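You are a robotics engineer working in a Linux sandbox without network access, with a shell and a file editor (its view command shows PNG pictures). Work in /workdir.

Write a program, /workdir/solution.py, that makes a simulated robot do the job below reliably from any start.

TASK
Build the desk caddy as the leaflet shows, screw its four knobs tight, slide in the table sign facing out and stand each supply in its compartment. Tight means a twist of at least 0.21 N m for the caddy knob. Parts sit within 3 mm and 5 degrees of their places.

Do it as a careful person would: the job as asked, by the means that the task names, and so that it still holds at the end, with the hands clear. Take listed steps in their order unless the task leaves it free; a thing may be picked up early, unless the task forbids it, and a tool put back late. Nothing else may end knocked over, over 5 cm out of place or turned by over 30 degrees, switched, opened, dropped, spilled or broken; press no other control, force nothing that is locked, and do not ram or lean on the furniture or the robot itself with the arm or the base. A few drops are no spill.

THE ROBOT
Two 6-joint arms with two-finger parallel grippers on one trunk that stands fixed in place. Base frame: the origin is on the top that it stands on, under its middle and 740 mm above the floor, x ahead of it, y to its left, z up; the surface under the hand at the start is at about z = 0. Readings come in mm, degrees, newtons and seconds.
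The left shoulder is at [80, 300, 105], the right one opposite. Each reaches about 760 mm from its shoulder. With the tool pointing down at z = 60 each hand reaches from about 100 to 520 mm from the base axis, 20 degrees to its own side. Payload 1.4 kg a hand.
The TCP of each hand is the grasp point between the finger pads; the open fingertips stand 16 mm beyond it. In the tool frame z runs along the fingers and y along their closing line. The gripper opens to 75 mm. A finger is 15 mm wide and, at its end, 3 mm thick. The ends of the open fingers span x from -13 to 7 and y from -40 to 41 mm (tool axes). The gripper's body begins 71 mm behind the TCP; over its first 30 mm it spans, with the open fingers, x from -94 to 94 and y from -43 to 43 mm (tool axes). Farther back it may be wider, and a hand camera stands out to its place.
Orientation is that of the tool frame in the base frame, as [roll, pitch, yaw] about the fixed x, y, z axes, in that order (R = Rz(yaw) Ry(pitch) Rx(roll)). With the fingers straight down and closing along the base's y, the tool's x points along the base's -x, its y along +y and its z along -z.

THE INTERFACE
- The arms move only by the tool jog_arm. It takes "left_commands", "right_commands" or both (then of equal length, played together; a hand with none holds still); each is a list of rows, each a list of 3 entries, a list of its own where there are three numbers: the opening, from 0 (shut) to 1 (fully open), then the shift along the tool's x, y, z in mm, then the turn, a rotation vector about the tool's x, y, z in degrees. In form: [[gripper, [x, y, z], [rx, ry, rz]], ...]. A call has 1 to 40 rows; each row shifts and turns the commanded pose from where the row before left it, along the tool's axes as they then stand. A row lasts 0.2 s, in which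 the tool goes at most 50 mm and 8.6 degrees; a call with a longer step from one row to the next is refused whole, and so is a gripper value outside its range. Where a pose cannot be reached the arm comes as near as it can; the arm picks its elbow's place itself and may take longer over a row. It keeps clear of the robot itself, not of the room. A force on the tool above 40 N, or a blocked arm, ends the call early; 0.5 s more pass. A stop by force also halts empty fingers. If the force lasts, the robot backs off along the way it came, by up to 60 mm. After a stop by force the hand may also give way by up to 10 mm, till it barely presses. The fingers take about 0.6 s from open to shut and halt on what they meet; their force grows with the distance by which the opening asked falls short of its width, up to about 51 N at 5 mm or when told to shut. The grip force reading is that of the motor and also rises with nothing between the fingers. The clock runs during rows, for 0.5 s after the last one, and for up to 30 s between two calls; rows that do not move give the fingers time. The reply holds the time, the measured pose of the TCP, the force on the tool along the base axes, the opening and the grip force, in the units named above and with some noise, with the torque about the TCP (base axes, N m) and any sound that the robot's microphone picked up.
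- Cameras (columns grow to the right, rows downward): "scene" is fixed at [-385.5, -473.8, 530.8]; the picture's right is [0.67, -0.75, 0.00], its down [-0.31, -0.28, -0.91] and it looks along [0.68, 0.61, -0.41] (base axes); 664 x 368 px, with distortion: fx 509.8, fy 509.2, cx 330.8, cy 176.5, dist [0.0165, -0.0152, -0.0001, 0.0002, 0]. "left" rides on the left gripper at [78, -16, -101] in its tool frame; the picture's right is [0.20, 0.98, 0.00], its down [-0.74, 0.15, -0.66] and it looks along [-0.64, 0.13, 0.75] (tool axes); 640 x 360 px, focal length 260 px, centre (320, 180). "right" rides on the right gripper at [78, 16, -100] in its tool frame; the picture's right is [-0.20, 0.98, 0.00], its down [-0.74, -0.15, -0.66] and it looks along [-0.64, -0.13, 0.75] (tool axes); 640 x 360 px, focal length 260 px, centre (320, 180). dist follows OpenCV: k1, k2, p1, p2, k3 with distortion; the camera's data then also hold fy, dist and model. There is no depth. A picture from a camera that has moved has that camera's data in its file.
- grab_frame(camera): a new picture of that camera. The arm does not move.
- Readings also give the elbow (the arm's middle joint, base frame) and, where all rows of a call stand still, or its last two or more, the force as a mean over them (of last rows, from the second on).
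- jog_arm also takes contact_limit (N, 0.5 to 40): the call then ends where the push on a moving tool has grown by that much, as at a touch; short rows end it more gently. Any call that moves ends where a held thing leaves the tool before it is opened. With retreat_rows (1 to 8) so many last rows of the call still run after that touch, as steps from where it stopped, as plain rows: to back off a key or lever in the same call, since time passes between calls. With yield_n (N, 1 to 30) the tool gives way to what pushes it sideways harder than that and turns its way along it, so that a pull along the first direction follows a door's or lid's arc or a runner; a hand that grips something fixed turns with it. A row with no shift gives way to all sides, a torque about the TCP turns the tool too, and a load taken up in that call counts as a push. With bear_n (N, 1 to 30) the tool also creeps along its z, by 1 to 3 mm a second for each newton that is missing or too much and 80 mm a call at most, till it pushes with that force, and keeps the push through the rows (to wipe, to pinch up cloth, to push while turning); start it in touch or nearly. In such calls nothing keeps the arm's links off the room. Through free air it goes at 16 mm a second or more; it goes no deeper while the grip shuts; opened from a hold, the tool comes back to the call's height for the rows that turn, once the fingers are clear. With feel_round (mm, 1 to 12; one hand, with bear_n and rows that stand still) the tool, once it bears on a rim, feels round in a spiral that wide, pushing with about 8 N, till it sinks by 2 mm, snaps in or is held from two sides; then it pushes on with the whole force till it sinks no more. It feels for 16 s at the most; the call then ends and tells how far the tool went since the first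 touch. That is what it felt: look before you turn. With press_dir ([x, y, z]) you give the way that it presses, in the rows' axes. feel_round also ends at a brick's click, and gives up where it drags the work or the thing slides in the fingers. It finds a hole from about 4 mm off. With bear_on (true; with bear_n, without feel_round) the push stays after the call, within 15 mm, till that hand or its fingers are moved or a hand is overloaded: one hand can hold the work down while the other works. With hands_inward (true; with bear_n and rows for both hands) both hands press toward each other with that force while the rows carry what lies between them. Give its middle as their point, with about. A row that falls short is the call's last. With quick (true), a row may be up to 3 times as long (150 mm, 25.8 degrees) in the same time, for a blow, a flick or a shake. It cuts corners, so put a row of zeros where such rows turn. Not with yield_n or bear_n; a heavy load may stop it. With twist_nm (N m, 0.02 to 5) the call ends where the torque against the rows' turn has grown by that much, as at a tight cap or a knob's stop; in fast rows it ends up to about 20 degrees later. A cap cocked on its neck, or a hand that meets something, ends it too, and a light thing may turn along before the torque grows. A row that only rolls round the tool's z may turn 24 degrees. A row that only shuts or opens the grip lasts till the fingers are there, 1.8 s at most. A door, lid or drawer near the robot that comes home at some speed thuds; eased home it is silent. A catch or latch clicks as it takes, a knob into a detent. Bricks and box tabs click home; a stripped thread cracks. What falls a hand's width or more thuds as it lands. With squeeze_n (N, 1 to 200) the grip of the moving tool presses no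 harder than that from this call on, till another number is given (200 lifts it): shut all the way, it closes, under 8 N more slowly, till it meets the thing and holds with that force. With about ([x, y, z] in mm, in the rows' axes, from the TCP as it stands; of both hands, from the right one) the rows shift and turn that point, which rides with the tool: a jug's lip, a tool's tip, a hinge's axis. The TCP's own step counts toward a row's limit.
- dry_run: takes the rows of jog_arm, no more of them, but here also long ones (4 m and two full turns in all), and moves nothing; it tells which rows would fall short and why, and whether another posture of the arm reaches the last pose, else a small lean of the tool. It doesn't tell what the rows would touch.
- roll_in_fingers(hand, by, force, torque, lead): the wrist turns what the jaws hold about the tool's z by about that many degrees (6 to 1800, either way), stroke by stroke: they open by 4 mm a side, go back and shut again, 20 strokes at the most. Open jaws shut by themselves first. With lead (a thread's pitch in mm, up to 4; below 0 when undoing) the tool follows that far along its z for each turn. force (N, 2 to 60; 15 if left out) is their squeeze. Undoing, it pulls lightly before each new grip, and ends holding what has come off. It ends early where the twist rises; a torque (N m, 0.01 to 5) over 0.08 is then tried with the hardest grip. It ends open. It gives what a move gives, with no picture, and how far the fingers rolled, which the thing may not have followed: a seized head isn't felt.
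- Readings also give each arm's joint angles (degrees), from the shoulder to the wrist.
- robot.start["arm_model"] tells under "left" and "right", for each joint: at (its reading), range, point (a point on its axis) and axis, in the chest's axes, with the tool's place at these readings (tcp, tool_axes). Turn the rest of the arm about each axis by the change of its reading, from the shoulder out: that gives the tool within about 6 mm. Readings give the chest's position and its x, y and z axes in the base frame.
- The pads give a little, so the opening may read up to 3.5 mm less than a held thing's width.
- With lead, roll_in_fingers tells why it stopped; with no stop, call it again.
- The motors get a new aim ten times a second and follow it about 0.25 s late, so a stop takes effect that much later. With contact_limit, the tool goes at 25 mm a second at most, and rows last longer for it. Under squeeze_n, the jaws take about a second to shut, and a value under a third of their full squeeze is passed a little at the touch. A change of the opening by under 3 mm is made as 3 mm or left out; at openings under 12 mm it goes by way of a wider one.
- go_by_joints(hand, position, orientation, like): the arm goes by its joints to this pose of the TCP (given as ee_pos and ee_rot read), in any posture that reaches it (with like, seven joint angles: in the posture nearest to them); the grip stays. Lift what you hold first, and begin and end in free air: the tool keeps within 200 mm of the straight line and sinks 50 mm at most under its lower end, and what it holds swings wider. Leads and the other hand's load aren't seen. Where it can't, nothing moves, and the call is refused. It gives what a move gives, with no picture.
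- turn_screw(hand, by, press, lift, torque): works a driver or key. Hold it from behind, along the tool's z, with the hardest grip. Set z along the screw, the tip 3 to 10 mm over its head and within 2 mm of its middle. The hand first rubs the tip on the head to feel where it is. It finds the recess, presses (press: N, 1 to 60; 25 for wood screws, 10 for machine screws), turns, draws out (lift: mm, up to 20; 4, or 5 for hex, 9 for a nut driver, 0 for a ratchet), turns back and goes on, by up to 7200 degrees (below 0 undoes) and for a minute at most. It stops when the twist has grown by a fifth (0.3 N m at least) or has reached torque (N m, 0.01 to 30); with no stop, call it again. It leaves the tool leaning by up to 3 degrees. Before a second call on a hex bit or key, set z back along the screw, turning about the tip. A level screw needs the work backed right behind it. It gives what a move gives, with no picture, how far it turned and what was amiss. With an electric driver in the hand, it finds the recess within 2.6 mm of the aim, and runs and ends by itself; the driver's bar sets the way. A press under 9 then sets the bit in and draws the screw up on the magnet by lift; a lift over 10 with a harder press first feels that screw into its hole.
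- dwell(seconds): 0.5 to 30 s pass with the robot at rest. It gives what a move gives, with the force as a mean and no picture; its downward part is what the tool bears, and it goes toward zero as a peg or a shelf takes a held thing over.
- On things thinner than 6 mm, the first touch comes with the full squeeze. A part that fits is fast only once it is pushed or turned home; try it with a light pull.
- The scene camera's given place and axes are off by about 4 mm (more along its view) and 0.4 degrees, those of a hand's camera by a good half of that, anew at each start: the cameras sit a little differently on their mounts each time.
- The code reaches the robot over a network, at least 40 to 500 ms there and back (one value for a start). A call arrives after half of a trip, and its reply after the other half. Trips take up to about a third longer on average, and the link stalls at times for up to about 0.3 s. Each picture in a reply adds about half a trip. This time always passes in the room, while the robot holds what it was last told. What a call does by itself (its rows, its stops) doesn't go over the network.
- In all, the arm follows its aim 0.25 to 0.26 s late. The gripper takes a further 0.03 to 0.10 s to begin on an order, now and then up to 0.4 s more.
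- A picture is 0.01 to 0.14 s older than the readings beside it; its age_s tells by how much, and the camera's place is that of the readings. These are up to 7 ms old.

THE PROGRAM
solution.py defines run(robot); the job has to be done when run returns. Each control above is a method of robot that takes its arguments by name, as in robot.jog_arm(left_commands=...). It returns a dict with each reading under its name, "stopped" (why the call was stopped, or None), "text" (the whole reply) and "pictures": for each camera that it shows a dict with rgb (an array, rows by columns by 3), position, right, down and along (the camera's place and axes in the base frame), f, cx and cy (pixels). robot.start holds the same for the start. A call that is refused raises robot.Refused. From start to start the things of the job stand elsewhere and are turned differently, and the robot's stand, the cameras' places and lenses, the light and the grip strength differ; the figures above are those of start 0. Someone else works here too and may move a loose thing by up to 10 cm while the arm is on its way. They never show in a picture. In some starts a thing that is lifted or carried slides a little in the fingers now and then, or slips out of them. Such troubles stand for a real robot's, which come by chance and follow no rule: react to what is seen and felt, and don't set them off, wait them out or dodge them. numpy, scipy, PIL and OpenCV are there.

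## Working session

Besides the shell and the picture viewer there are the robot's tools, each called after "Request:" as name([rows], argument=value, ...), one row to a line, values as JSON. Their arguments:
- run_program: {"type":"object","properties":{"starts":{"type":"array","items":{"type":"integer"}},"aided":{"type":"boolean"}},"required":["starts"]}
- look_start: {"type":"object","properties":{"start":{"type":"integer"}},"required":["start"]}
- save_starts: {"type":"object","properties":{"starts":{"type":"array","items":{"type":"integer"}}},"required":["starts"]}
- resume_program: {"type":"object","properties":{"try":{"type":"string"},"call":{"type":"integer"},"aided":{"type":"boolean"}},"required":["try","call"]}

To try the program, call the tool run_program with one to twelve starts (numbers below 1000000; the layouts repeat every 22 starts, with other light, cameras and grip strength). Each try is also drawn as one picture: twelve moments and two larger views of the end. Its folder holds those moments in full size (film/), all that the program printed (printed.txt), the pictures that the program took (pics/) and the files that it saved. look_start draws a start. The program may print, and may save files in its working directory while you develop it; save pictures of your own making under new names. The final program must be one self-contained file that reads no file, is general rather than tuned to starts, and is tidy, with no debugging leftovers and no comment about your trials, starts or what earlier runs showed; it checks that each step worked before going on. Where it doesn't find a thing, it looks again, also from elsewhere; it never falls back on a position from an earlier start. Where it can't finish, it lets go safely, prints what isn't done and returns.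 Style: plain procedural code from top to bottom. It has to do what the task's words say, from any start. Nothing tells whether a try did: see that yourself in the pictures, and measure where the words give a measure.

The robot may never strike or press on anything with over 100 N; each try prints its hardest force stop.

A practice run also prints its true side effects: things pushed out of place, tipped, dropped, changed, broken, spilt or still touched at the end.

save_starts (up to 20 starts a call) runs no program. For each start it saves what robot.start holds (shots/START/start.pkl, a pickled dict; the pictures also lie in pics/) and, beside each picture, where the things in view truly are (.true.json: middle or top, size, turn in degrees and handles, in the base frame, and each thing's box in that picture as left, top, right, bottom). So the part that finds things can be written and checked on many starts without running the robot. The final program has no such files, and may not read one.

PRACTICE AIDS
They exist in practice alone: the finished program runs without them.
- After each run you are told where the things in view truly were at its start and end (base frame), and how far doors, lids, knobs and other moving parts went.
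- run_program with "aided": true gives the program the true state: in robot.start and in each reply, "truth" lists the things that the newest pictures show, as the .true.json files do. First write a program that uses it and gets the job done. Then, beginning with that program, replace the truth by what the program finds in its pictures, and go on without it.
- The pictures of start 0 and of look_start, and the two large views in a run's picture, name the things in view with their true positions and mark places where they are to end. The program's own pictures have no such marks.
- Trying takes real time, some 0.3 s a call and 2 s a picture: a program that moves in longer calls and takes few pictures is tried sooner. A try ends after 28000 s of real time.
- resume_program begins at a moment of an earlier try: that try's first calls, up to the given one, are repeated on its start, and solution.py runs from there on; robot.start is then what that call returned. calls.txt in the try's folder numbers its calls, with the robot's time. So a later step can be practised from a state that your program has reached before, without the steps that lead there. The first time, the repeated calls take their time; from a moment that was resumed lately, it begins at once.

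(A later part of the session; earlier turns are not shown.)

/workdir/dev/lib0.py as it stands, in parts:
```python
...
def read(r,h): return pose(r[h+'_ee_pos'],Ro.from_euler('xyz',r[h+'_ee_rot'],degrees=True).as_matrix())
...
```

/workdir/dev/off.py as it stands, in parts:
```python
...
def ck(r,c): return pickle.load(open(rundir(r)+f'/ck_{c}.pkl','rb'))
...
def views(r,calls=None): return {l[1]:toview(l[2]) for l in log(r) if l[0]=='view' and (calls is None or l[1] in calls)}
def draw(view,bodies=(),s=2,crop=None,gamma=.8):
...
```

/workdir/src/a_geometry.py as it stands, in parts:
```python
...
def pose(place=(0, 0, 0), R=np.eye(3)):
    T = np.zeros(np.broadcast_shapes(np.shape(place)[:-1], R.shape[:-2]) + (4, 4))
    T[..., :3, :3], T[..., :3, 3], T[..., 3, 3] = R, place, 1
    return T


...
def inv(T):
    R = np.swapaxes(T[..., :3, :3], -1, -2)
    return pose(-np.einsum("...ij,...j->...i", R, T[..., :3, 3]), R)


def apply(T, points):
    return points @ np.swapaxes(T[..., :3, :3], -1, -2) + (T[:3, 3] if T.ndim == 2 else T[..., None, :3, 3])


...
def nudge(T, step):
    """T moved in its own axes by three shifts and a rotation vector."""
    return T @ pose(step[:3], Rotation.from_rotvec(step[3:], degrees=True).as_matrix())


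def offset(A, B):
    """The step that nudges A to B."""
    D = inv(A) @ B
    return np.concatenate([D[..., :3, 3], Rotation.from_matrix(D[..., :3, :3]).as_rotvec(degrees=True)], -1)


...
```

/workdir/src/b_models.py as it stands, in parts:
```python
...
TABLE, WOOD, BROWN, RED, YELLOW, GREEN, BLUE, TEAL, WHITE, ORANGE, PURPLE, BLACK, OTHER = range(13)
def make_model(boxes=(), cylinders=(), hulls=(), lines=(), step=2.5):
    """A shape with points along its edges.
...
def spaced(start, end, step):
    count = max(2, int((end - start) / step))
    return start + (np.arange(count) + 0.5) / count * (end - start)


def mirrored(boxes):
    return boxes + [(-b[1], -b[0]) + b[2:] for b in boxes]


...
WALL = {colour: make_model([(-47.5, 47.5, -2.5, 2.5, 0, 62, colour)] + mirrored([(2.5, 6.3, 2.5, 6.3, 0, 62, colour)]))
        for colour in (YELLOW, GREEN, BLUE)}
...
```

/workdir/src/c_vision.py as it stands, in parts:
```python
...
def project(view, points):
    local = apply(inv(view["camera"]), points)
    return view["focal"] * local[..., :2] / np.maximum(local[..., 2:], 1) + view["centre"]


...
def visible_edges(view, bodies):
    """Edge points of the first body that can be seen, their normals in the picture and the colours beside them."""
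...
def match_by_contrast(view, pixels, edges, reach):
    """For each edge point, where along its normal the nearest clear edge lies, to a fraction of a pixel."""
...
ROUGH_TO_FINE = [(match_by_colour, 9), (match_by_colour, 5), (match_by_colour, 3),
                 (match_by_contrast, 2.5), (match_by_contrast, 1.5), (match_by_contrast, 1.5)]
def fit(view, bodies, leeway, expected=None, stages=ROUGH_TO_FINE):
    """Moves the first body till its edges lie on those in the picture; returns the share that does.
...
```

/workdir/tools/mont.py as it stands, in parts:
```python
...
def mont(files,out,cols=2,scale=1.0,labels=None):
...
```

```bash
cd /workdir && cat dev/hooks.py dev/stub0.py dev/x1.py dev/x2.py dev/off.py tools/build.py
```

```text
# ---- dev hooks
import pickle,time,base64,zlib,traceback
np.set_printoptions(precision=2,suppress=True,linewidth=190)
LOG=[];DEV=dict(calls=0,t0=time.time(),t=0,ck=[])
def note(*a):
    print(f"[{DEV['calls']} {DEV['t']:.0f}s]",*[round(float(x),2) if isinstance(x,(float,np.floating)) else x for x in a])
def strip(job): return {k:v for k,v in job.items() if k not in('robot','views')}
def checkpoint(job,name):
    j=strip(job);j['reading']={k:v for k,v in j['reading'].items() if k!='pictures'}
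    pickle.dump(j,open(f"ck_{DEV['calls']}.pkl",'wb'));note('CHECKPOINT',name)
class Spy:
    Refused=None
    def __init__(s,robot): s.r=robot;s.start=robot.start;s.Refused=robot.Refused
    def __getattr__(s,n):
        f=getattr(s.r,n)
        def g(**k):
            DEV['calls']+=1;r=f(**k);DEV['t']=r.get('t',DEV['t'])
            if r.get('truth') is not None: DEV['truth']=r['truth']
            if r.get('stopped'): note('STOPPED',n,r['stopped'][:150])
            LOG.append(('call',DEV['calls'],n,k,{a:b for a,b in r.items() if a!='pictures'}))
            return r
        return g
_look=look
def look(job,hand):
    v=_look(job,hand)
    LOG.append(('view',DEV['calls'],dict(png=cv2.imencode('.png',v['rgb'].astype(np.uint8))[1],f=v['focal'],c=v['centre'],hand=hand,joints=v['joints'],width=job['reading'][hand+'_gripper_width'],tool=v['tool'],camera=v['camera'],
        things=[{k:(x.copy() if isinstance(x,np.ndarray) else x) for k,x in t.items() if k!='model'} for t in job['things']])))
    return v
_drive=drive
def drive(job,hand,path,rest=1,**o):
    a=job['aim'][hand].copy();q0=motor_joints(job,hand);r=_drive(job,hand,path,rest,**o)
    LOG.append(('drive',DEV['calls'],hand,a,np.array(path),q0,motor_joints(job,hand),o,r['stopped']));return r
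def truth(name): return [(t['centre'],t.get('yaw'),t.get('tilt')) for t in DEV.get('truth',[]) if name in t['name']]
def finish():
    pickle.dump(LOG,open('log.pkl','wb'));note('real time',time.time()-DEV['t0'])
def restore(robot):
    job=pickle.loads(zlib.decompress(base64.b64decode(STATE)));job['robot']=Spy(robot);job['views']=[];DEV['calls']=STATE_CALL;return job
def stub(job):
    def add(name,model,x,y,z,yaw): job['things'].append(dict(name=name,model=model,pose=upright(x+5,y,z,yaw),height=z,state='loose'))
    job['caddy']['height']=0
    for i,(x,y,a) in enumerate([(234,522,33),(325,504,103),(297,580,-103),(320,632,33)]): add(f'post{i}',POST,x,y,0,a)
    for n,c,x in (('red',RED,206),('blue',BLUE,248),('yellow',YELLOW,292),('green',GREEN,336)): add(n,WALL[c],x,405,5,-90)
    add('lower',LOWER,255,45,5,-90);add('upper',UPPER,295,45,5,-90);add('sign',SIGN,190,45,5,-90)
    for i,(x,y) in enumerate([(404,351),(400,182),(140,-47),(373,-66)]): add(f'knob{i}',KNOB,x,y,0,0)
    add('crayons',CRAYONS,364,60,0,0);add('bottle',BOTTLE,73,125,0,0);add('stick',STICK,125,-156,0,0);add('pencils',PENCILS,219,-61,0,0)
    for t in list(job['things']):
        if t['height']==5: w=30 if t['name']=='sign' else 60;add('rack',make_model([(-w,w,-20,20,0,18,BROWN)]),t['pose'][0,3]-5,t['pose'][1,3],0,-90)
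    job['far edge'][:]=450;job['far edge'][150+49:]=620;job['side edges']=(-800,1000)
def T_(job,n): return next(t for t in job['things'] if t['name']==n)
def relink(job):
    for t in job['things']:
        if t['name'].startswith('post'): t['model']=POST
def best_grasp(job,hand,thing,grasps,seats,height):
    out=[]
    for g in grasps:
        for s in seats:
            P=np.array([thing['pose']@g,thing['pose']@g@pose([0,0,-70]),job['caddy']['pose']@s@g,job['caddy']['pose']@raised(s,height+15)@g])
            q=joints_to_reach(job,hand,P);r=joint_room(q).min()
            if r>2:
                c=clearance(job,hand,q,45,ignore=[thing,job['caddy']]).min();out.append((min(r,15)+min(c,10),r,c,g,s))
    b=max(out,key=lambda o:o[0]);note("grasp",np.array(b[:3]),yaw_of(b[4]));return b[3:]
POST_SEATS=[upright(x,y,POCKET_FLOOR,90*k) for k,(x,y) in enumerate(CORNERS)]
def rel(job,hand,seat):
    t=job['held'][hand];return offset(job['caddy']['pose']@seat,true_pose(job,hand)@t['grip'])
WALL_SEATS={n:upright(0,0,0,90*k)@upright(0,-54,10) for k,n in enumerate(('red','yellow','green','blue'))}
def put(job,hand,t,s,entry,tol=.6,err=(0,0,0),feel=3):
    travel(job,hand,joints_to_reach(job,hand,job['caddy']['pose']@raised(s,entry+20)@inv(t['grip'])))
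    line_up(job,hand,s@upright(err[0],err[1],0,err[2]),entry+4,tol);checkpoint(job,'hover')
    h=rel(job,hand,s)[2]
    r=carry_on(job,hand,[0,0,entry-8-h],mm=3);note('down',rel(job,hand,s),r[hand+'_wrist_force'])
    if rel(job,hand,s)[2]>entry-3:
        raise RuntimeError('not in')
    while rel(job,hand,s)[2]>8:
        h=rel(job,hand,s)[2];r=carry_on(job,hand,[0,0,-min(25,h-2)],mm=5);note(rel(job,hand,s),r[hand+'_wrist_force'])
        if rel(job,hand,s)[2]>h-3: raise RuntimeError('stuck')
    r=carry_on(job,hand,[0,0,-rel(job,hand,s)[2]-5],mm=3);note('end',rel(job,hand,s),r[hand+'_wrist_force'])
    set_opening(job,hand,job['reading'][hand+'_gripper_width']+16,rest=3);job['held'][hand]=None;build_in(job,t,s)
    carry_on(job,hand,[0,0,60],mm=20);locate(job,look(job,hand),job['caddy']);note(truth('base'),truth(t['name'].rstrip('0123')))
    checkpoint(job,'placed')
def turn(job,hand,angle):
    c=job['caddy'];out=[]
    for t in job['things']:
        if t['state']!='built': continue
        gs=[grasp_at([0,0,58],y) for y in (0,90,180,270)] if t['name'].startswith('post') else [grasp_at([0,0,62],y) for y in (0,180)]
        for g in gs:
            if t['name'].startswith('post') and any(u['state']=='built' and not u['name'].startswith('post') for u in job['things']): continue
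            P=np.array([c['pose']@upright(0,0,0,a)@t['seat']@g for a in np.linspace(0,angle,12)]);P=np.vstack([P,raised(P[[0,-1]],50)])
            q=joints_to_reach(job,hand,P);r=joint_room(q).min()
            if r>2: cl=clearance(job,hand,q,45,ignore=[c]).min();out.append((min(r,15)+min(cl,15),r,cl,t['seat']@g))
    b=max(out,key=lambda o:o[0]);note('turn',np.array(b[:3]));g=b[3];job['opening'][hand]=45
    travel(job,hand,joints_to_reach(job,hand,raised(c['pose']@g,50)));lags=[]
    for k in range(2): approach(job,hand,raised(c['pose']@g,25),lags,[0,0,10]);locate(job,look(job,hand),c)
    carry_on(job,hand,[0,0,-25]);note('w',set_opening(job,hand,0,rest=4))
    A=true_pose(job,hand,job['aim'][hand]);n=int(abs(angle)/4)+1
    r=drive(job,hand,joints_to_reach(job,hand,np.array([c['pose']@upright(0,0,0,a)@inv(c['pose'])@A for a in np.linspace(0,angle,n+1)[1:]])));note(r[hand+'_wrist_force'])
    set_opening(job,hand,45,rest=3);carry_on(job,hand,[0,0,50],mm=20);c['pose']=c['pose']@upright(0,0,0,angle);locate(job,look(job,hand),c,15);note(truth('base'))
def wig(job,hand,seat,steps,mm=2.5,rest=1):
    """steps: (dx,dy,dz,dyaw) in the seat's axes, about the seat's origin"""
    F=job['caddy']['pose']@seat;T=true_pose(job,hand,job['aim'][hand]);path=[]
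    for dx,dy,dz,a in steps:
        N=F@upright(dx,dy,dz,a)@inv(F)@T;path.append(straight_path(job,hand,T,N,mm,1));T=N
    return drive(job,hand,np.vstack(path),rest=rest)
def main(robot):
    job=new_job(Spy(robot));views=[]
    for hand in SIDE:
        v=[look(job,hand)];park(job,hand);v.append(look(job,hand));m=job['mount'][hand];measure_mount(job,v);note(hand,offset(inv(m),inv(job['mount'][hand])))
    job['caddy']=dict(name='caddy',model=BASE,pose=upright(263+20,215-25,0,87+5),state='loose');job['things'].append(job['caddy'])
    sightings=[]
    for hand in SIDE:
        set_opening(job,hand,0)
        note(calibrate(job,hand,sightings,views));park(job,hand)
    note(job['error'],job['caddy']['pose'][:2,3],yaw_of(job['caddy']['pose']))
    note(np.array([offset(job['caddy']['pose'],true_pose(job,h,q)@s) for h,q,s,_ in sightings]))
    checkpoint(job,'calibrated')
def stub(job):
    def add(name,model,x,y,z,yaw): job['things'].append(dict(name=name,model=model,pose=upright(x+5,y,z,yaw),height=z,state='loose'))
    job['caddy']['height']=0
    for i,(x,y,a) in enumerate([(234,522,33),(325,504,103),(297,580,-103),(320,632,33)]): add(f'post{i}',POST,x,y,0,a)
    for n,c,x in (('red',RED,206),('blue',BLUE,248),('yellow',YELLOW,292),('green',GREEN,336)): add(n,WALL[c],x,405,5,-90)
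    add('lower',LOWER,255,45,5,-90);add('upper',UPPER,295,45,5,-90);add('sign',SIGN,190,45,5,-90)
    for i,(x,y) in enumerate([(404,351),(400,182),(140,-47),(373,-66)]): add(f'knob{i}',KNOB,x,y,0,0)
    add('crayons',CRAYONS,364,60,0,0);add('bottle',BOTTLE,73,125,0,0);add('stick',STICK,125,-156,0,0);add('pencils',PENCILS,219,-61,0,0)
    for t in list(job['things']):
        if t['height']==5: w=30 if t['name']=='sign' else 60;add('rack',make_model([(-w,w,-20,20,0,18,BROWN)]),t['pose'][0,3]-5,t['pose'][1,3],0,-90)
    job['far edge'][:]=450;job['far edge'][150+49:]=620;job['side edges']=(-800,1000)
def T_(job,n): return next(t for t in job['things'] if t['name']==n)
def relink(job):
    for t in job['things']:
        if t['name'].startswith('post'): t['model']=POST
def best_grasp(job,hand,thing,grasps,seats,height):
    out=[]
    for g in grasps:
        for s in seats:
            P=np.array([thing['pose']@g,thing['pose']@g@pose([0,0,-70]),job['caddy']['pose']@s@g,job['caddy']['pose']@raised(s,height+15)@g])
            q=joints_to_reach(job,hand,P);r=joint_room(q).min()
            if r>2:
                c=clearance(job,hand,q,45,ignore=[thing,job['caddy']]).min();out.append((min(r,15)+min(c,10),r,c,g,s))
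    b=max(out,key=lambda o:o[0]);note("grasp",np.array(b[:3]),yaw_of(b[4]));return b[3:]
POST_SEATS=[upright(x,y,POCKET_FLOOR,90*k) for k,(x,y) in enumerate(CORNERS)]
def rel(job,hand,seat):
    t=job['held'][hand];return offset(job['caddy']['pose']@seat,true_pose(job,hand)@t['grip'])
WALL_SEATS={n:upright(0,0,0,90*k)@upright(0,-54,10) for k,n in enumerate(('red','yellow','green','blue'))}
def put(job,hand,t,s,entry,tol=.6,err=(0,0,0),feel=3):
    travel(job,hand,joints_to_reach(job,hand,job['caddy']['pose']@raised(s,entry+20)@inv(t['grip'])))
    line_up(job,hand,s@upright(err[0],err[1],0,err[2]),entry+4,tol);checkpoint(job,'hover')
    h=rel(job,hand,s)[2]
    r=carry_on(job,hand,[0,0,entry-8-h],mm=3);note('down',rel(job,hand,s),r[hand+'_wrist_force'])
    if rel(job,hand,s)[2]>entry-3:
        raise RuntimeError('not in')
    while rel(job,hand,s)[2]>8:
        h=rel(job,hand,s)[2];r=carry_on(job,hand,[0,0,-min(25,h-2)],mm=5);note(rel(job,hand,s),r[hand+'_wrist_force'])
        if rel(job,hand,s)[2]>h-3: raise RuntimeError('stuck')
    r=carry_on(job,hand,[0,0,-rel(job,hand,s)[2]-5],mm=3);note('end',rel(job,hand,s),r[hand+'_wrist_force'])
    set_opening(job,hand,job['reading'][hand+'_gripper_width']+16,rest=3);job['held'][hand]=None;build_in(job,t,s)
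    carry_on(job,hand,[0,0,60],mm=20);locate(job,look(job,hand),job['caddy']);note(truth('base'),truth(t['name'].rstrip('0123')))
    checkpoint(job,'placed')
def turn(job,hand,angle):
    c=job['caddy'];out=[]
    for t in job['things']:
        if t['state']!='built': continue
        gs=[grasp_at([0,0,58],y) for y in (0,90,180,270)] if t['name'].startswith('post') else [grasp_at([0,0,62],y) for y in (0,180)]
        for g in gs:
            if t['name'].startswith('post') and any(u['state']=='built' and not u['name'].startswith('post') for u in job['things']): continue
            P=np.array([c['pose']@upright(0,0,0,a)@t['seat']@g for a in np.linspace(0,angle,12)]);P=np.vstack([P,raised(P[[0,-1]],50)])
            q=joints_to_reach(job,hand,P);r=joint_room(q).min()
            if r>2: cl=clearance(job,hand,q,45,ignore=[c]).min();out.append((min(r,15)+min(cl,15),r,cl,t['seat']@g))
    b=max(out,key=lambda o:o[0]);note('turn',np.array(b[:3]));g=b[3];job['opening'][hand]=45
    travel(job,hand,joints_to_reach(job,hand,raised(c['pose']@g,50)));lags=[]
    for k in range(2): approach(job,hand,raised(c['pose']@g,25),lags,[0,0,10]);locate(job,look(job,hand),c)
    carry_on(job,hand,[0,0,-25]);note('w',set_opening(job,hand,0,rest=4))
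    A=true_pose(job,hand,job['aim'][hand]);n=int(abs(angle)/4)+1
    r=drive(job,hand,joints_to_reach(job,hand,np.array([c['pose']@upright(0,0,0,a)@inv(c['pose'])@A for a in np.linspace(0,angle,n+1)[1:]])));note(r[hand+'_wrist_force'])
    set_opening(job,hand,45,rest=3);carry_on(job,hand,[0,0,50],mm=20);c['pose']=c['pose']@upright(0,0,0,angle);locate(job,look(job,hand),c,15);note(truth('base'))
def wig(job,hand,seat,steps,mm=2.5,rest=1):
    """steps: (dx,dy,dz,dyaw) in the seat's axes, about the seat's origin"""
    F=job['caddy']['pose']@seat;T=true_pose(job,hand,job['aim'][hand]);path=[]
    for dx,dy,dz,a in steps:
        N=F@upright(dx,dy,dz,a)@inv(F)@T;path.append(straight_path(job,hand,T,N,mm,1));T=N
    return drive(job,hand,np.vstack(path),rest=rest)
def main(robot):
    job=restore(robot);relink(job);hand='left';t=job['held'][hand];s=WALL_SEATS['green'];c=job['caddy'];rng=np.random.default_rng(1)
    far=-np.sign(t['grip'][0,0]);entry=62.6
    def show(tag,r):
        P=apply(inv(c['pose']@s)@true_pose(job,hand)@t['grip'],np.array([[47.5*far,0,0],[-47.5*far,0,0]]))
        note(tag,'x',P[0,0]*far-47.5,'y far/near',P[:,1],'z',P[:,2]-entry,r[hand+'_wrist_force'])
    for trial in range(8):
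        tilt=3 if trial%2==0 else 0;y=(1.3,-1.3,-1.3,1.3,1,-1,0,0)[trial]
        G=s@pose([-far*(1.5 if tilt else 0),y,entry+47.5*np.sin(np.radians(tilt))],spin(Y,far*tilt));lags=[]
        for k in range(2):
            approach(job,hand,c['pose']@raised(G,3)@inv(t['grip']),lags,[0,0,10])
        v=look(job,hand);locate(job,v,c);locate_in_hand(job,v,t);show(f'TRIAL tilt {tilt}',job['reading'])
        show('down',wig(job,hand,s,[(0,0,-7.5,0)]))
        show('zig',wig(job,hand,s,[(0,4,0,0)]));show('zag',wig(job,hand,s,[(0,-8,0,0)]));show('mid',wig(job,hand,s,[(0,5.5,0,0)]))
        if tilt:
            show('x',wig(job,hand,s,[(far*4,0,-5,0)]))
            show('zig',wig(job,hand,s,[(0,2.5,0,0)]));show('zag',wig(job,hand,s,[(0,-8,0,0)]));show('mid',wig(job,hand,s,[(0,5.5,0,0)]))
        v=look(job,hand);locate(job,v,c);locate_in_hand(job,v,t);show('seen',job['reading']);note(truth('base'))
        carry_on(job,hand,[0,0,25])
import glob,sys,pickle
sys.path.insert(0,'/workdir/tools')
from mont import mont
for f in sorted(glob.glob('/workdir/src/*.py')): exec(compile(open(f).read(),f,'exec'))
np.set_printoptions(precision=2,suppress=True,linewidth=190)
def note(*a): print(*[round(float(x),2) if isinstance(x,(float,np.floating)) else x for x in a])
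def checkpoint(*a): pass
def rundir(r): return sorted(glob.glob(f'/workdir/runs/{r}*'))[0]
def log(r): return pickle.load(open(rundir(r)+'/log.pkl','rb'))
def ck(r,c): return pickle.load(open(rundir(r)+f'/ck_{c}.pkl','rb'))
def toview(d):
    v=make_view(dict(rgb=cv2.imdecode(d['png'],1),f=d['f'],cx=d['c'][0]+.5,cy=d['c'][1]+.5),d['camera']);v.update(hand=d['hand'],joints=d['joints'],tool=d['tool'],fingers=finger_model(d['width']),things=d['things'],width=d['width']);return v
def views(r,calls=None): return {l[1]:toview(l[2]) for l in log(r) if l[0]=='view' and (calls is None or l[1] in calls)}
def draw(view,bodies=(),s=2,crop=None,gamma=.8):
    im=cv2.resize(np.clip(255*(view['rgb']/255)**gamma,0,255).astype(np.uint8)[...,::-1],None,fx=s,fy=s,interpolation=cv2.INTER_CUBIC)
    for n,b in enumerate(bodies):
        E=visible_edges(view,[b]+[c for c in bodies if c is not b]) if len(b['model']['points']) else None
        for p,N in zip((project(view,apply(b['pose'],E['points']))+.5)*s-.5,E['normals']):
            t=np.array([N[1],-N[0]])*s*.4;cv2.line(im,tuple(np.round((p-t)*8).astype(int)),tuple(np.round((p+t)*8).astype(int)),(255,0,255),1,cv2.LINE_AA,3)
    im=im[::-1,::-1].copy()
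    if crop: x,y,a,b=crop;im=im[max(0,int((y-b)*s)):int((y+b)*s),max(0,int((x-a)*s)):int((x+a)*s)].copy()
    return im
def classes(view):
    pal=np.array([[120,160,120],[120,190,230],[30,70,140],[0,0,255],[0,255,255],[0,255,0],[255,0,0],[200,200,0],[255,255,255],[0,140,255],[255,0,160],[60,60,60],[0,0,0]],float)
    M=view['like'];return (pal[M.argmax(0)]*M.max(0)[...,None]).astype(np.uint8)[::-1,::-1].copy()
class Fake:
    def __init__(s,n): s.start=pickle.load(open(f'/workdir/shots/{n}/start.pkl','rb'))
import sys,glob,zlib,base64
# build.py [dev/exp.py [RUNDIR CALL]]  -> solution.py ; without arguments the clean final file
src=''.join(open(f).read() for f in sorted(glob.glob('/workdir/src/*.py')))
if len(sys.argv)>1:
    src+='\n'+open('/workdir/dev/hooks.py').read()
    if len(sys.argv)>2:
        d=glob.glob(f'/workdir/runs/{sys.argv[2]}*')[0]
        src+=f"\nSTATE_CALL={sys.argv[3]}\nSTATE='{base64.b64encode(zlib.compress(open(f'{d}/ck_{sys.argv[3]}.pkl','rb').read())).decode()}'\n"
    else: src+='\nSTATE=None\n'
    src+=open(sys.argv[1]).read()
    src+='''
def run(robot):
    try: main(robot)
    except Exception: traceback.print_exc(file=__import__('sys').stdout)
    finally: finish()
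'''
else:
    import re
    src=re.sub(r'(?m)^ *(note|checkpoint)\(.*\n','',src).rstrip()+'\n'
compile(src,'solution.py','exec');open('/workdir/solution.py','w').write(src);print(len(src.splitlines()),'lines')
```

View /workdir/start0/pics/000_scene.png

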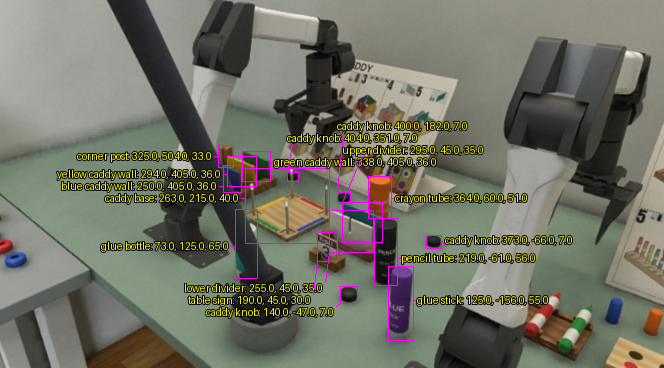

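```bash
cd /workdir && ls shots/0 shots/0/pics; cat shots/0/pics/*scene*.true.json | python3 -c "
import json,sys
d=json.load(sys.stdin)
for t in (d if isinstance(d,list) else d.get('things',d)): print(t)
" | cut -c1-420; cat tools/show.py tools/crop.py tools/mont.py; ls v | head -80
```

```text
shots/0:
pics
start.pkl

shots/0/pics:
000_left.json
000_left.png
000_left.true.json
000_right.json
000_right.png
000_right.true.json
000_scene.json
000_scene.png
000_scene.true.json
{'name': 'caddy base', 'centre': [263.0, 215.0, 40.0], 'size': [140.0, 140.0, 80.0], 'yaw': 87.0, 'tilt': 0, 'foot_top_z': [0.0, 81.0], 'box': [245, 168, 329, 243]}
{'name': 'corner post', 'centre': [325.0, 504.0, 33.0], 'size': [24.0, 24.0, 66.0], 'yaw': 103.0, 'tilt': 0, 'foot_top_z': [0.0, 66.0], 'box': [218, 145, 233, 167]}
{'name': 'yellow caddy wall', 'centre': [294.0, 405.0, 36.0], 'size': [95.0, 9.0, 62.0], 'yaw': -90.0, 'tilt': 0, 'foot_top_z': [5.0, 67.0], 'box': [227, 156, 256, 186]}
{'name': 'green caddy wall', 'centre': [338.0, 405.0, 36.0], 'size': [95.0, 9.0, 62.0], 'yaw': -90.0, 'tilt': 0, 'foot_top_z': [5.0, 67.0], 'box': [242, 151, 270, 181]}
{'name': 'blue caddy wall', 'centre': [250.0, 405.0, 36.0], 'size': [95.0, 9.0, 62.0], 'yaw': -90.0, 'tilt': 0, 'foot_top_z': [5.0, 67.0], 'box': [223, 165, 241, 192]}
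{'name': 'lower divider', 'centre': [255.0, 45.0, 35.0], 'size': [102.0, 4.0, 60.0], 'yaw': -90.0, 'tilt': 0, 'foot_top_z': [5.0, 65.0], 'box': [329, 210, 373, 252]}
{'name': 'upper divider', 'centre': [295.0, 45.0, 35.0], 'size': [102.0, 4.0, 60.0], 'yaw': -90.0, 'tilt': 0, 'foot_top_z': [5.0, 65.0], 'box': [342, 202, 382, 242]}
{'name': 'table sign', 'centre': [190.0, 45.0, 30.0], 'size': [48.0, 3.0, 50.0], 'yaw': -90.0, 'tilt': 0, 'foot_top_z': [5.0, 55.0], 'box': [317, 232, 337, 261]}
{'name': 'crayon tube', 'centre': [364.0, 60.0, 51.0], 'size': [41.0, 41.0, 102.0], 'yaw': 76.0, 'tilt': 0, 'foot_top_z': [0.0, 102.0], 'box': [368, 176, 391, 218]}
{'name': 'glue stick', 'centre': [125.0, -156.0, 55.0], 'size': [30.0, 30.0, 110.0], 'yaw': -11.0, 'tilt': 0, 'foot_top_z': [0.0, 110.0], 'box': [388, 266, 413, 340]}
{'name': 'glue bottle', 'centre': [73.0, 125.0, 65.0], 'size': [38.0, 38.0, 130.0], 'yaw': -99.0, 'tilt': 0, 'foot_top_z': [0.0, 130.0], 'box': [235, 209, 257, 278]}
{'name': 'pencil tube', 'centre': [219.0, -61.0, 56.0], 'size': [35.0, 35.0, 112.0], 'yaw': 62.0, 'tilt': 0, 'foot_top_z': [0.0, 112.0], 'box': [374, 218, 397, 285]}
{'name': 'caddy knob', 'centre': [404.0, 351.0, 7.0], 'size': [28.0, 28.0, 14.0], 'yaw': 82.0, 'tilt': 0, 'foot_top_z': [0.0, 15.0], 'box': [287, 172, 298, 181]}
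{'name': 'caddy knob', 'centre': [400.0, 182.0, 7.0], 'size': [28.0, 28.0, 14.0], 'yaw': 50.0, 'tilt': 0, 'foot_top_z': [0.0, 15.0], 'box': [337, 192, 350, 203]}
{'name': 'caddy knob', 'centre': [140.0, -47.0, 7.0], 'size': [28.0, 28.0, 14.0], 'yaw': 47.0, 'tilt': 0, 'foot_top_z': [0.0, 15.0], 'box': [340, 286, 357, 303]}
{'name': 'caddy knob', 'centre': [373.0, -66.0, 7.0], 'size': [28.0, 28.0, 14.0], 'yaw': 137.0, 'tilt': 0, 'foot_top_z': [0.0, 15.0], 'box': [426, 235, 441, 248]}
import sys,cv2,glob,os,numpy as np
sys.path.insert(0,'/workdir/tools')
from mont import mont
# show.py out run cols scale idx...   idx = order of the program's own pictures (hand pictures are turned upright)
out,run,cols,scale=sys.argv[1],sys.argv[2],int(sys.argv[3]),float(sys.argv[4])
if os.path.exists(f'/workdir/v/{out}.png'): os.remove(f'/workdir/v/{out}.png')
d=sorted(glob.glob(f'/workdir/runs/{int(run):03d}_*'))[0] if run.isdigit() else run
fs=sorted([f for f in glob.glob(f'{d}/pics/*.png') if '/000_' not in f],key=lambda f:int(f.split('/')[-1].split('_')[0]))
ims=[];labs=[]
for k in sys.argv[5:]:
    f=fs[int(k)]
    im=cv2.imread(f)
    if 'scene' not in f: im=im[::-1,::-1].copy()
    ims.append(im);labs.append(k+' '+f.split('/')[-1])
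mont(ims,f'/workdir/v/{out}.png',cols,scale,labs)
import sys,cv2,glob,os,numpy as np
sys.path.insert(0,'/workdir/tools')
from mont import mont
# crop.py out run cols size  idx,cx,cy,half ...  (upright coordinates)
out,run,cols,size=sys.argv[1],sys.argv[2],int(sys.argv[3]),int(sys.argv[4])
if os.path.exists(f'/workdir/v/{out}.png'): os.remove(f'/workdir/v/{out}.png')
d=sorted(glob.glob(f'/workdir/runs/{int(run):03d}_*'))[0] if run.isdigit() else run
fs=sorted([f for f in glob.glob(f'{d}/pics/*.png') if '/000_' not in f],key=lambda f:int(f.split('/')[-1].split('_')[0]))
ims=[]
for a in sys.argv[5:]:
    k,x,y,r=map(int,a.split(','))
    im=cv2.imread(fs[k])
    if 'scene' not in fs[k]: im=im[::-1,::-1].copy()
    s=size/2/r
    im=cv2.warpAffine(im,np.array([[s,0,size/2-s*x],[0,s,size/2-s*y]]),(size,size),flags=cv2.INTER_CUBIC)
    ims.append((255*(im/255.)**0.75).astype(np.uint8))
mont(ims,f'/workdir/v/{out}.png',cols,1,sys.argv[5:])
import sys,cv2,numpy as np
def mont(files,out,cols=2,scale=1.0,labels=None):
    ims=[cv2.imread(f) if isinstance(f,str) else f for f in files]
    h=max(i.shape[0] for i in ims);w=max(i.shape[1] for i in ims)
    rows=(len(ims)+cols-1)//cols
    M=np.zeros((rows*h,cols*w,3),np.uint8)
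    for k,i in enumerate(ims):
        i=i.copy()
        lab=labels[k] if labels else (files[k][-32:] if isinstance(files[k],str) else str(k))
        cv2.putText(i,lab,(4,14),0,0.45,(0,255,255),1)
        M[k//cols*h:k//cols*h+i.shape[0],k%cols*w:k%cols*w+i.shape[1]]=i
    if scale!=1: M=cv2.resize(M,None,fx=scale,fy=scale,interpolation=cv2.INTER_CUBIC if scale>1 else cv2.INTER_AREA)
    cv2.imwrite(out,M)
if __name__=='__main__':
    mont(sys.argv[4:],sys.argv[1],int(sys.argv[2]),float(sys.argv[3]))
a.png
b.png
```

```bash
cd /workdir && cat > /tmp/a.py <<'E'
exec(open('/workdir/dev/off.py').read())
V=views('015');ks=sorted(V);print(ks[-14:])
ims=[]
for k in ks[-7:-1]:
    v=V[k];ims.append(draw(v,(),2.2,crop=(330,210,140,120)))
mont(ims,'/workdir/v/a.png',3,1,[str(k) for k in ks[-7:-1]])
E
python3 /tmp/a.py; tail -25 runs/015*/printed.txt
```

```text
[150, 152, 154, 162, 164, 166, 168, 170, 173, 176, 178, 180, 182]
[162 254s] CHECKPOINT placed
[162 254s] grasp [13.71  7.58  6.13] 180.0
[164 260s] locate green 0.86 0.82 [-2.74  1.54 -0.08 -0.51  0.27 -0.26]
[166 263s] locate green 0.8 0.8 [-1.15  1.61 -0.87  0.7   0.46  0.07]
[166 263s] pick miss [ 2.11 -0.89 -6.16  0.18  0.89 -0.09] [ 0.04  0.58  0.42 -0.42  0.8  -0.12]
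[168 265s] locate green 0.78 0.82 [-0.43 -0.72 -0.78 -0.06 -0.36 -0.06]
[168 265s] pick miss [ 1.99 -0.87 -0.13 -0.08 -0.56  0.14] [-0.3   0.58  0.32 -0.34  0.55 -0.27]
[170 267s] locate green 0.78 0.79 [ 0.63  0.87  0.43  0.15 -0.15  0.01]
[170 267s] at grasp [ 1.1  -0.49 -0.42 -0.13 -0.71  0.14]
[171 269s] width 8.2
[173 271s] in hand green 0.85 0.89 [ 0.14 -2.37 -0.   -0.64  0.18 -0.38]
[176 277s] locate caddy 0.85 0.97 [ 0.69  0.31 -0.63 -0.18 -0.43  0.36]
[176 277s] in hand green 0.94 0.64 [-0.25  0.09  0.    0.33  0.16  0.23]
[176 277s] line up miss [ 0.6   2.52  2.19  0.08 -0.75  0.04] [ 0.14 -0.25  0.46 -0.38  0.73 -0.02]
[178 280s] locate caddy 0.83 0.96 [ 0.1   0.09 -0.17 -0.01 -0.09 -0.07]
[178 280s] in hand green 0.86 0.59 [-0.78  0.04  0.06 -0.56 -0.58  0.43]
[178 280s] line up miss [ 2.15  0.79 -0.43  0.49 -0.52  0.25] [-0.14 -0.    0.13 -0.2   0.61 -0.05]
[180 282s] locate caddy 0.81 0.96 [-0.09  0.06  0.3   0.04  0.05  0.05]
[180 282s] in hand green 0.9 0.64 [ 0.67 -0.06 -0.06  0.55  0.47 -0.35]
[180 282s] line up miss [-0.49 -2.53  0.58 -0.74  0.48 -0.44] [ 0.2   0.04  0.35 -0.64  0.48  0.21]
[182 285s] locate caddy 0.83 0.95 [ 0.06 -0.04  0.2   0.03  0.08  0.04]
[182 285s] in hand green 0.89 0.65 [-0.05  0.01  0.01  0.02 -0.08  0.  ]
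[182 285s] line up miss [ 0.48 -0.98  0.81 -0.01  0.09  0.11] [ 0.21  0.15  0.38 -0.61  0.55  0.03]
[182 285s] CHECKPOINT hover
[182 285s] real time 99.8
```

View /workdir/v/a.png

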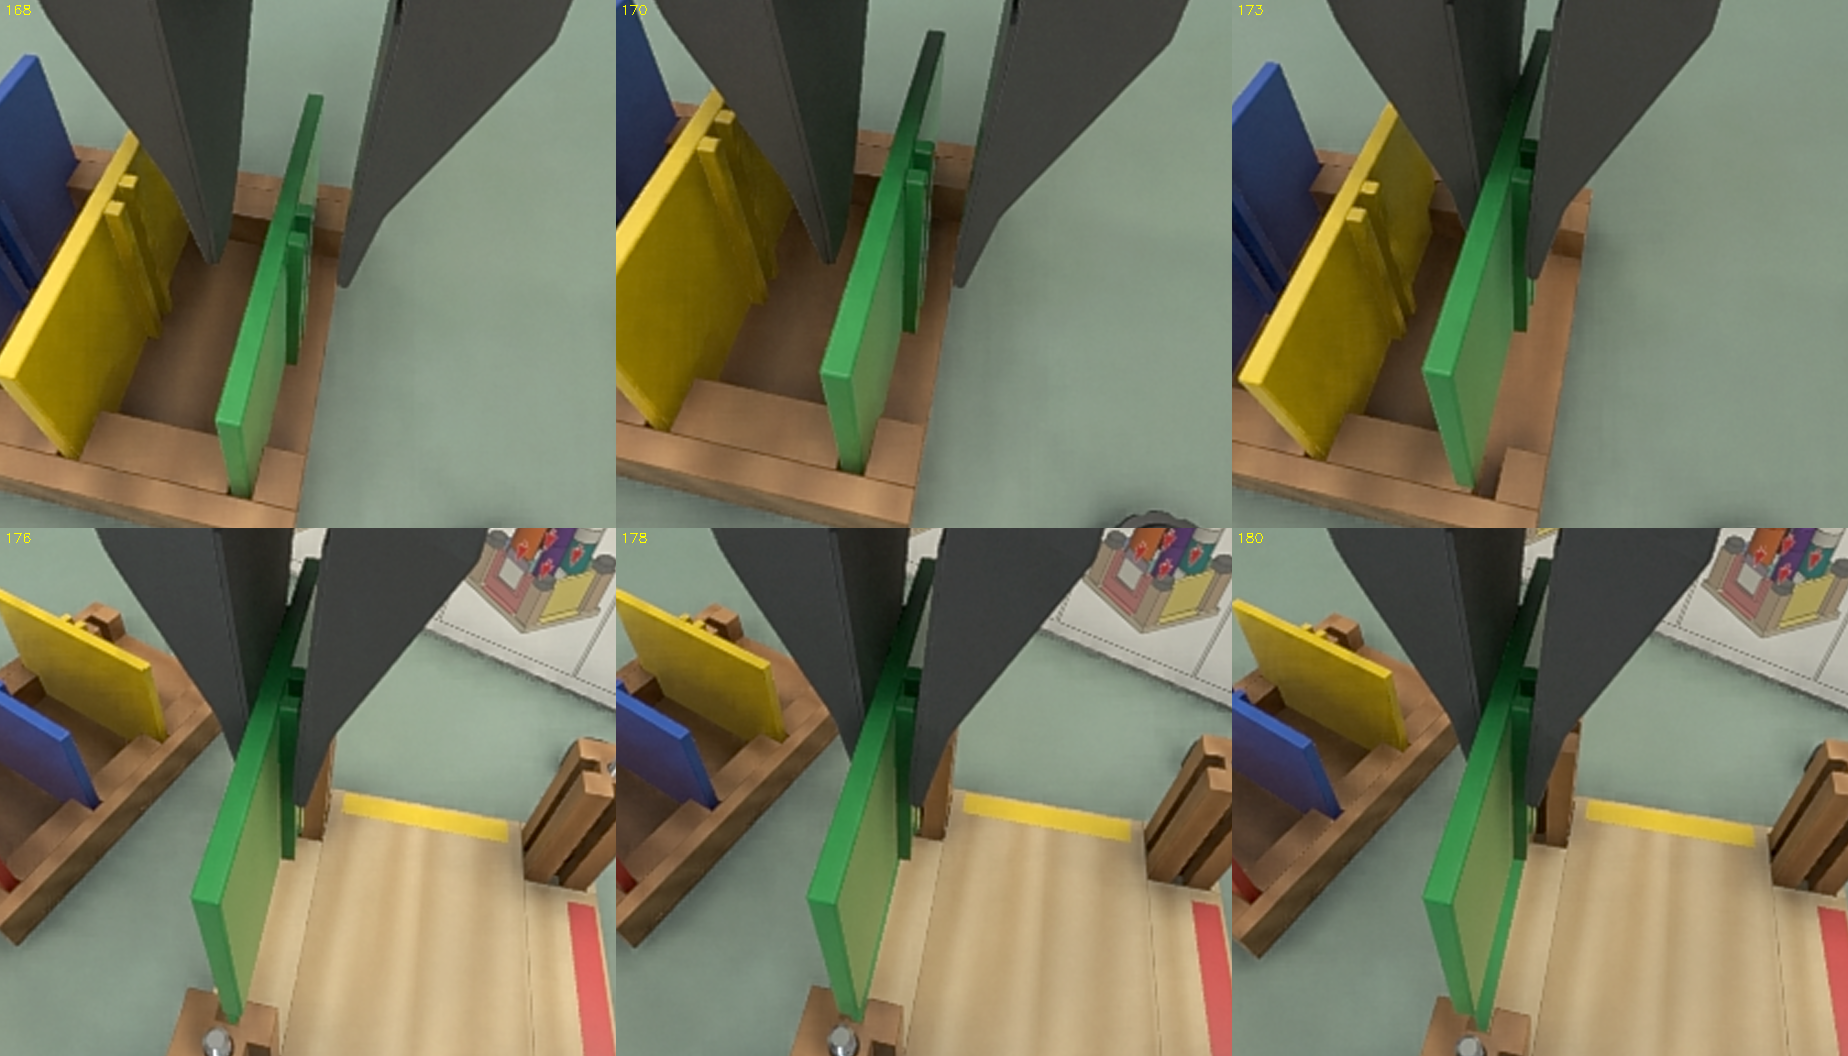

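```bash
cd /workdir && cat >> dev/off.py <<'E'
def pfit(builder,p0,cases,rounds=4,prior=2.0,leeway=(3,3,3,2,2,2)):
    """cases: [view,pose,other bodies]; fits the builder's parameters and every pose"""
    from scipy.spatial import cKDTree
    p=np.array(p0,float);n=len(p)
    for it in range(rounds):
        M=builder(*p);P=[builder(*(p+.1*e)) for e in np.eye(n)];H=np.eye(n)/prior**2;g=(np.array(p0)-p)/prior**2;res=[]
        for c in cases:
            v=c[0];b=dict(model=M,pose=c[1]);B=[b]+c[2];fit(v,B,leeway,stages=ROUGH_TO_FINE[(0 if it==0 else 3):]);c[1]=b['pose']
            E=visible_edges(v,B);px=project(v,apply(b['pose'],E['points']));sh,cl=match_by_contrast(v,px,E,2.5 if it<rounds-2 else 1.5)
            w=cl/(1+(sh/.7)**2);J=[]
            def allpts(m):
                eye=apply(inv(b['pose']),v['camera'][:3,3]);pts=[m['points']];ds=[m['directions']]
                for x,y,r,z0,z1,_ in m['cylinders']:
                    dx,dy=eye[:2]-(x,y)
                    if np.hypot(dx,dy)>1.2*r and z1-z0>=2:
                        hs=spaced(z0,z1,m['step'])[:,None]*[0,0,1]
                        for a in np.arctan2(dy,dx)+np.arccos(r/np.hypot(dx,dy))*np.array([1,-1]): pts.append([x+r*np.cos(a),y+r*np.sin(a),0]+hs);ds.append(np.tile([0,0,1.],(len(hs),1)))
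                return np.vstack(pts),np.vstack(ds)
            A,D=allpts(M);d0=D[cKDTree(A).query(E['points'])[1]]
            for m in P:
                A2,D2=allpts(m);k=cKDTree(np.c_[A2,10*D2]).query(np.c_[E['points'],10*d0])[1];dl=A2[k]-E['points'];dl-=(dl*(d0+D2[k])/2).sum(1)[:,None]*(d0+D2[k])/2;dl[np.linalg.norm(dl,axis=1)>.3]=0
                J.append(((project(v,apply(b['pose'],E['points']+dl))-px)*E['normals']).sum(1)/.1)
            for e in np.eye(6): J.append(((project(v,apply(nudge(b['pose'],.01*e),E['points']))-px)*E['normals']).sum(1)/.01)
            J=np.array(J).T;A_=J.T@(J*w[:,None])*4;A_[n:,n:]+=np.diag(1/np.square(leeway));b_=J.T@(w*sh)*4
            K=A_[:n,n:]@np.linalg.inv(A_[n:,n:]);H+=A_[:n,:n]-K@A_[n:,:n];g+=b_[:n]-K@b_[n:];res.append(np.sqrt((w*sh**2).sum()/w.sum()))
        p=p+np.linalg.solve(H,g);print(p,'sd',np.sqrt(np.diag(np.linalg.inv(H))),'rms',np.mean(res).round(2))
    return p
def th(v,n): return next(t for t in v['things'] if t['name']==n)
def fing(v): return dict(model=v['fingers'],pose=v['tool'])
E
cat > /tmp/a.py <<'E'
exec(open('/workdir/dev/off.py').read())
V=views('015',[164,166,168,170,173,176,178,180,182])
cases=[]
for k in (164,166,168,170,173):
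    v=V[k];g=th(V[k if k>164 else 166],'green')['pose'] if k<173 else th(V[170],'green')['pose']
    Y_=pose([-44,0,0])@g
    rack=dict(model=make_model([(-55,-42,-150,40,0,13,BROWN),(42,55,-150,40,0,13,BROWN)]),pose=g)
    cases.append([v,Y_,[fing(v),dict(model=WALL[GREEN],pose=g),rack]])
def B(hl,t,x0,x1,y1,z0,z1): return make_model([(-hl,hl,-t,t,0,62,YELLOW)]+mirrored([(x0,x1,t,y1,z0,z1,YELLOW)]),step=1.5)
p=pfit(B,[47.5,2.5,2.5,6.3,6.3,2,60.5],cases,6)
mont([draw(c[0],[dict(model=B(*p),pose=c[1])]+c[2],5,crop=(270,200,60,65)) for c in cases[1:4]],'/workdir/v/a.png',3)
E
python3 /tmp/a.py
```

```text
[47.92  2.41  2.56  6.23  6.28  0.93 61.29] sd [0.26 0.02 0.04 0.07 0.06 0.52 0.14] rms 0.36
[47.85  2.38  2.57  6.18  6.26  0.21 61.51] sd [0.25 0.02 0.04 0.06 0.05 0.48 0.1 ] rms 0.31
[47.57  2.35  2.55  6.12  6.26 -0.02 61.63] sd [0.25 0.02 0.04 0.06 0.05 0.44 0.1 ] rms 0.31
[47.39  2.34  2.53  6.08  6.25 -0.11 61.67] sd [0.24 0.02 0.04 0.06 0.05 0.42 0.1 ] rms 0.31
[47.27  2.32  2.53  6.09  6.21 -0.25 61.57] sd [0.24 0.02 0.04 0.06 0.05 0.41 0.1 ] rms 0.27
[47.22  2.32  2.53  6.1   6.19 -0.29 61.52] sd [0.24 0.02 0.04 0.06 0.05 0.41 0.1 ] rms 0.27
```

View /workdir/v/a.png

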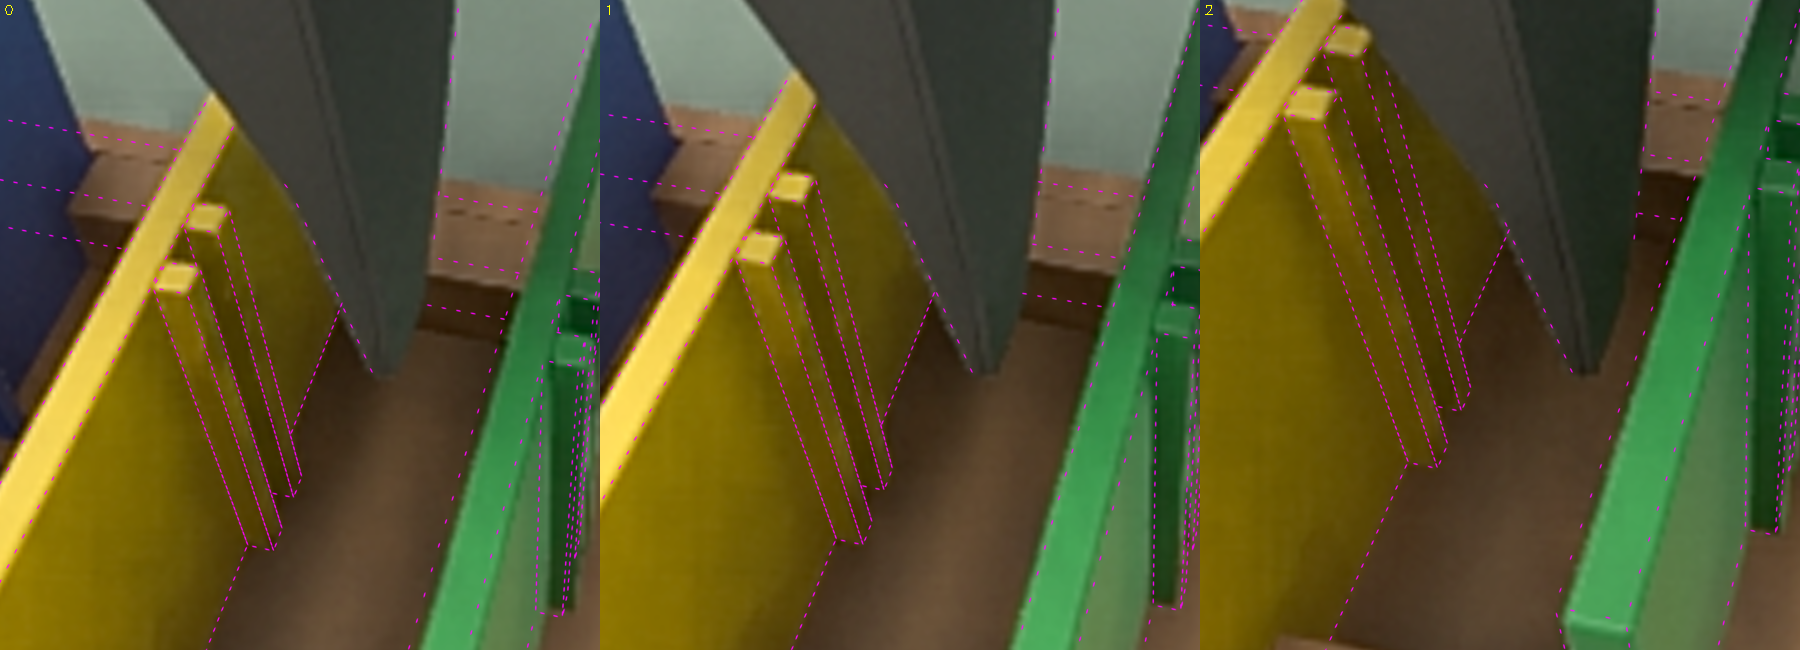

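```bash
cd /workdir && cat > /tmp/a.py <<'E'
exec(open('/workdir/dev/off.py').read())
V=views('015',[164,166,168,170,173,176,178,180,182]);job=ck('015',182);t=job['held']['left']
print(offset(inv(t['first grip']),inv(t['grip'])))
ims=[]
for k in (173,176,178,180,182):
    v=V[k]
    for lee in ([1,1,.2,.5,.2,.5],[3,3,3,3,3,3]):
        b=dict(model=WALL[GREEN],pose=v['tool']@t['grip']);B=[b,fing(v)]+([dict(job['caddy'])] if k>173 else [])
        s=fit(v,B,lee,stages=ROUGH_TO_FINE[1:]+ROUGH_TO_FINE[-1:]*3);print(k,round(s,2),offset(v['tool']@t['grip'],b['pose']))
    if k in(173,176,180): ims.append(draw(v,B[:2],5,crop=(312,205,50,110)))
mont(ims,'/workdir/v/a.png',3)
E
python3 /tmp/a.py
```

```text
[-0.28 -2.29  0.02 -0.31  0.15 -0.08]
173 0.85 [-0.62  0.17 -0.01  0.32  0.17 -0.33]
173 0.89 [-0.57  0.1   0.76  0.01  0.9  -0.1 ]
176 0.93 [-0.41  0.01  0.01 -0.    0.28 -0.1 ]
176 0.94 [-0.75 -0.06  0.43 -0.13  0.88 -0.12]
178 0.79 [0.21 0.22 0.04 0.24 0.04 0.1 ]
178 0.86 [ 1.59  0.62  0.01  0.73 -0.91  0.54]
180 0.9 [-0.17 -0.    0.02  0.01  0.17 -0.  ]
180 0.9 [-0.38 -0.01  0.48 -0.07  0.62 -0.02]
182 0.89 [-0.08 -0.02  0.02 -0.01  0.11 -0.  ]
182 0.92 [-0.51 -0.03  0.41 -0.1   0.7  -0.1 ]
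```

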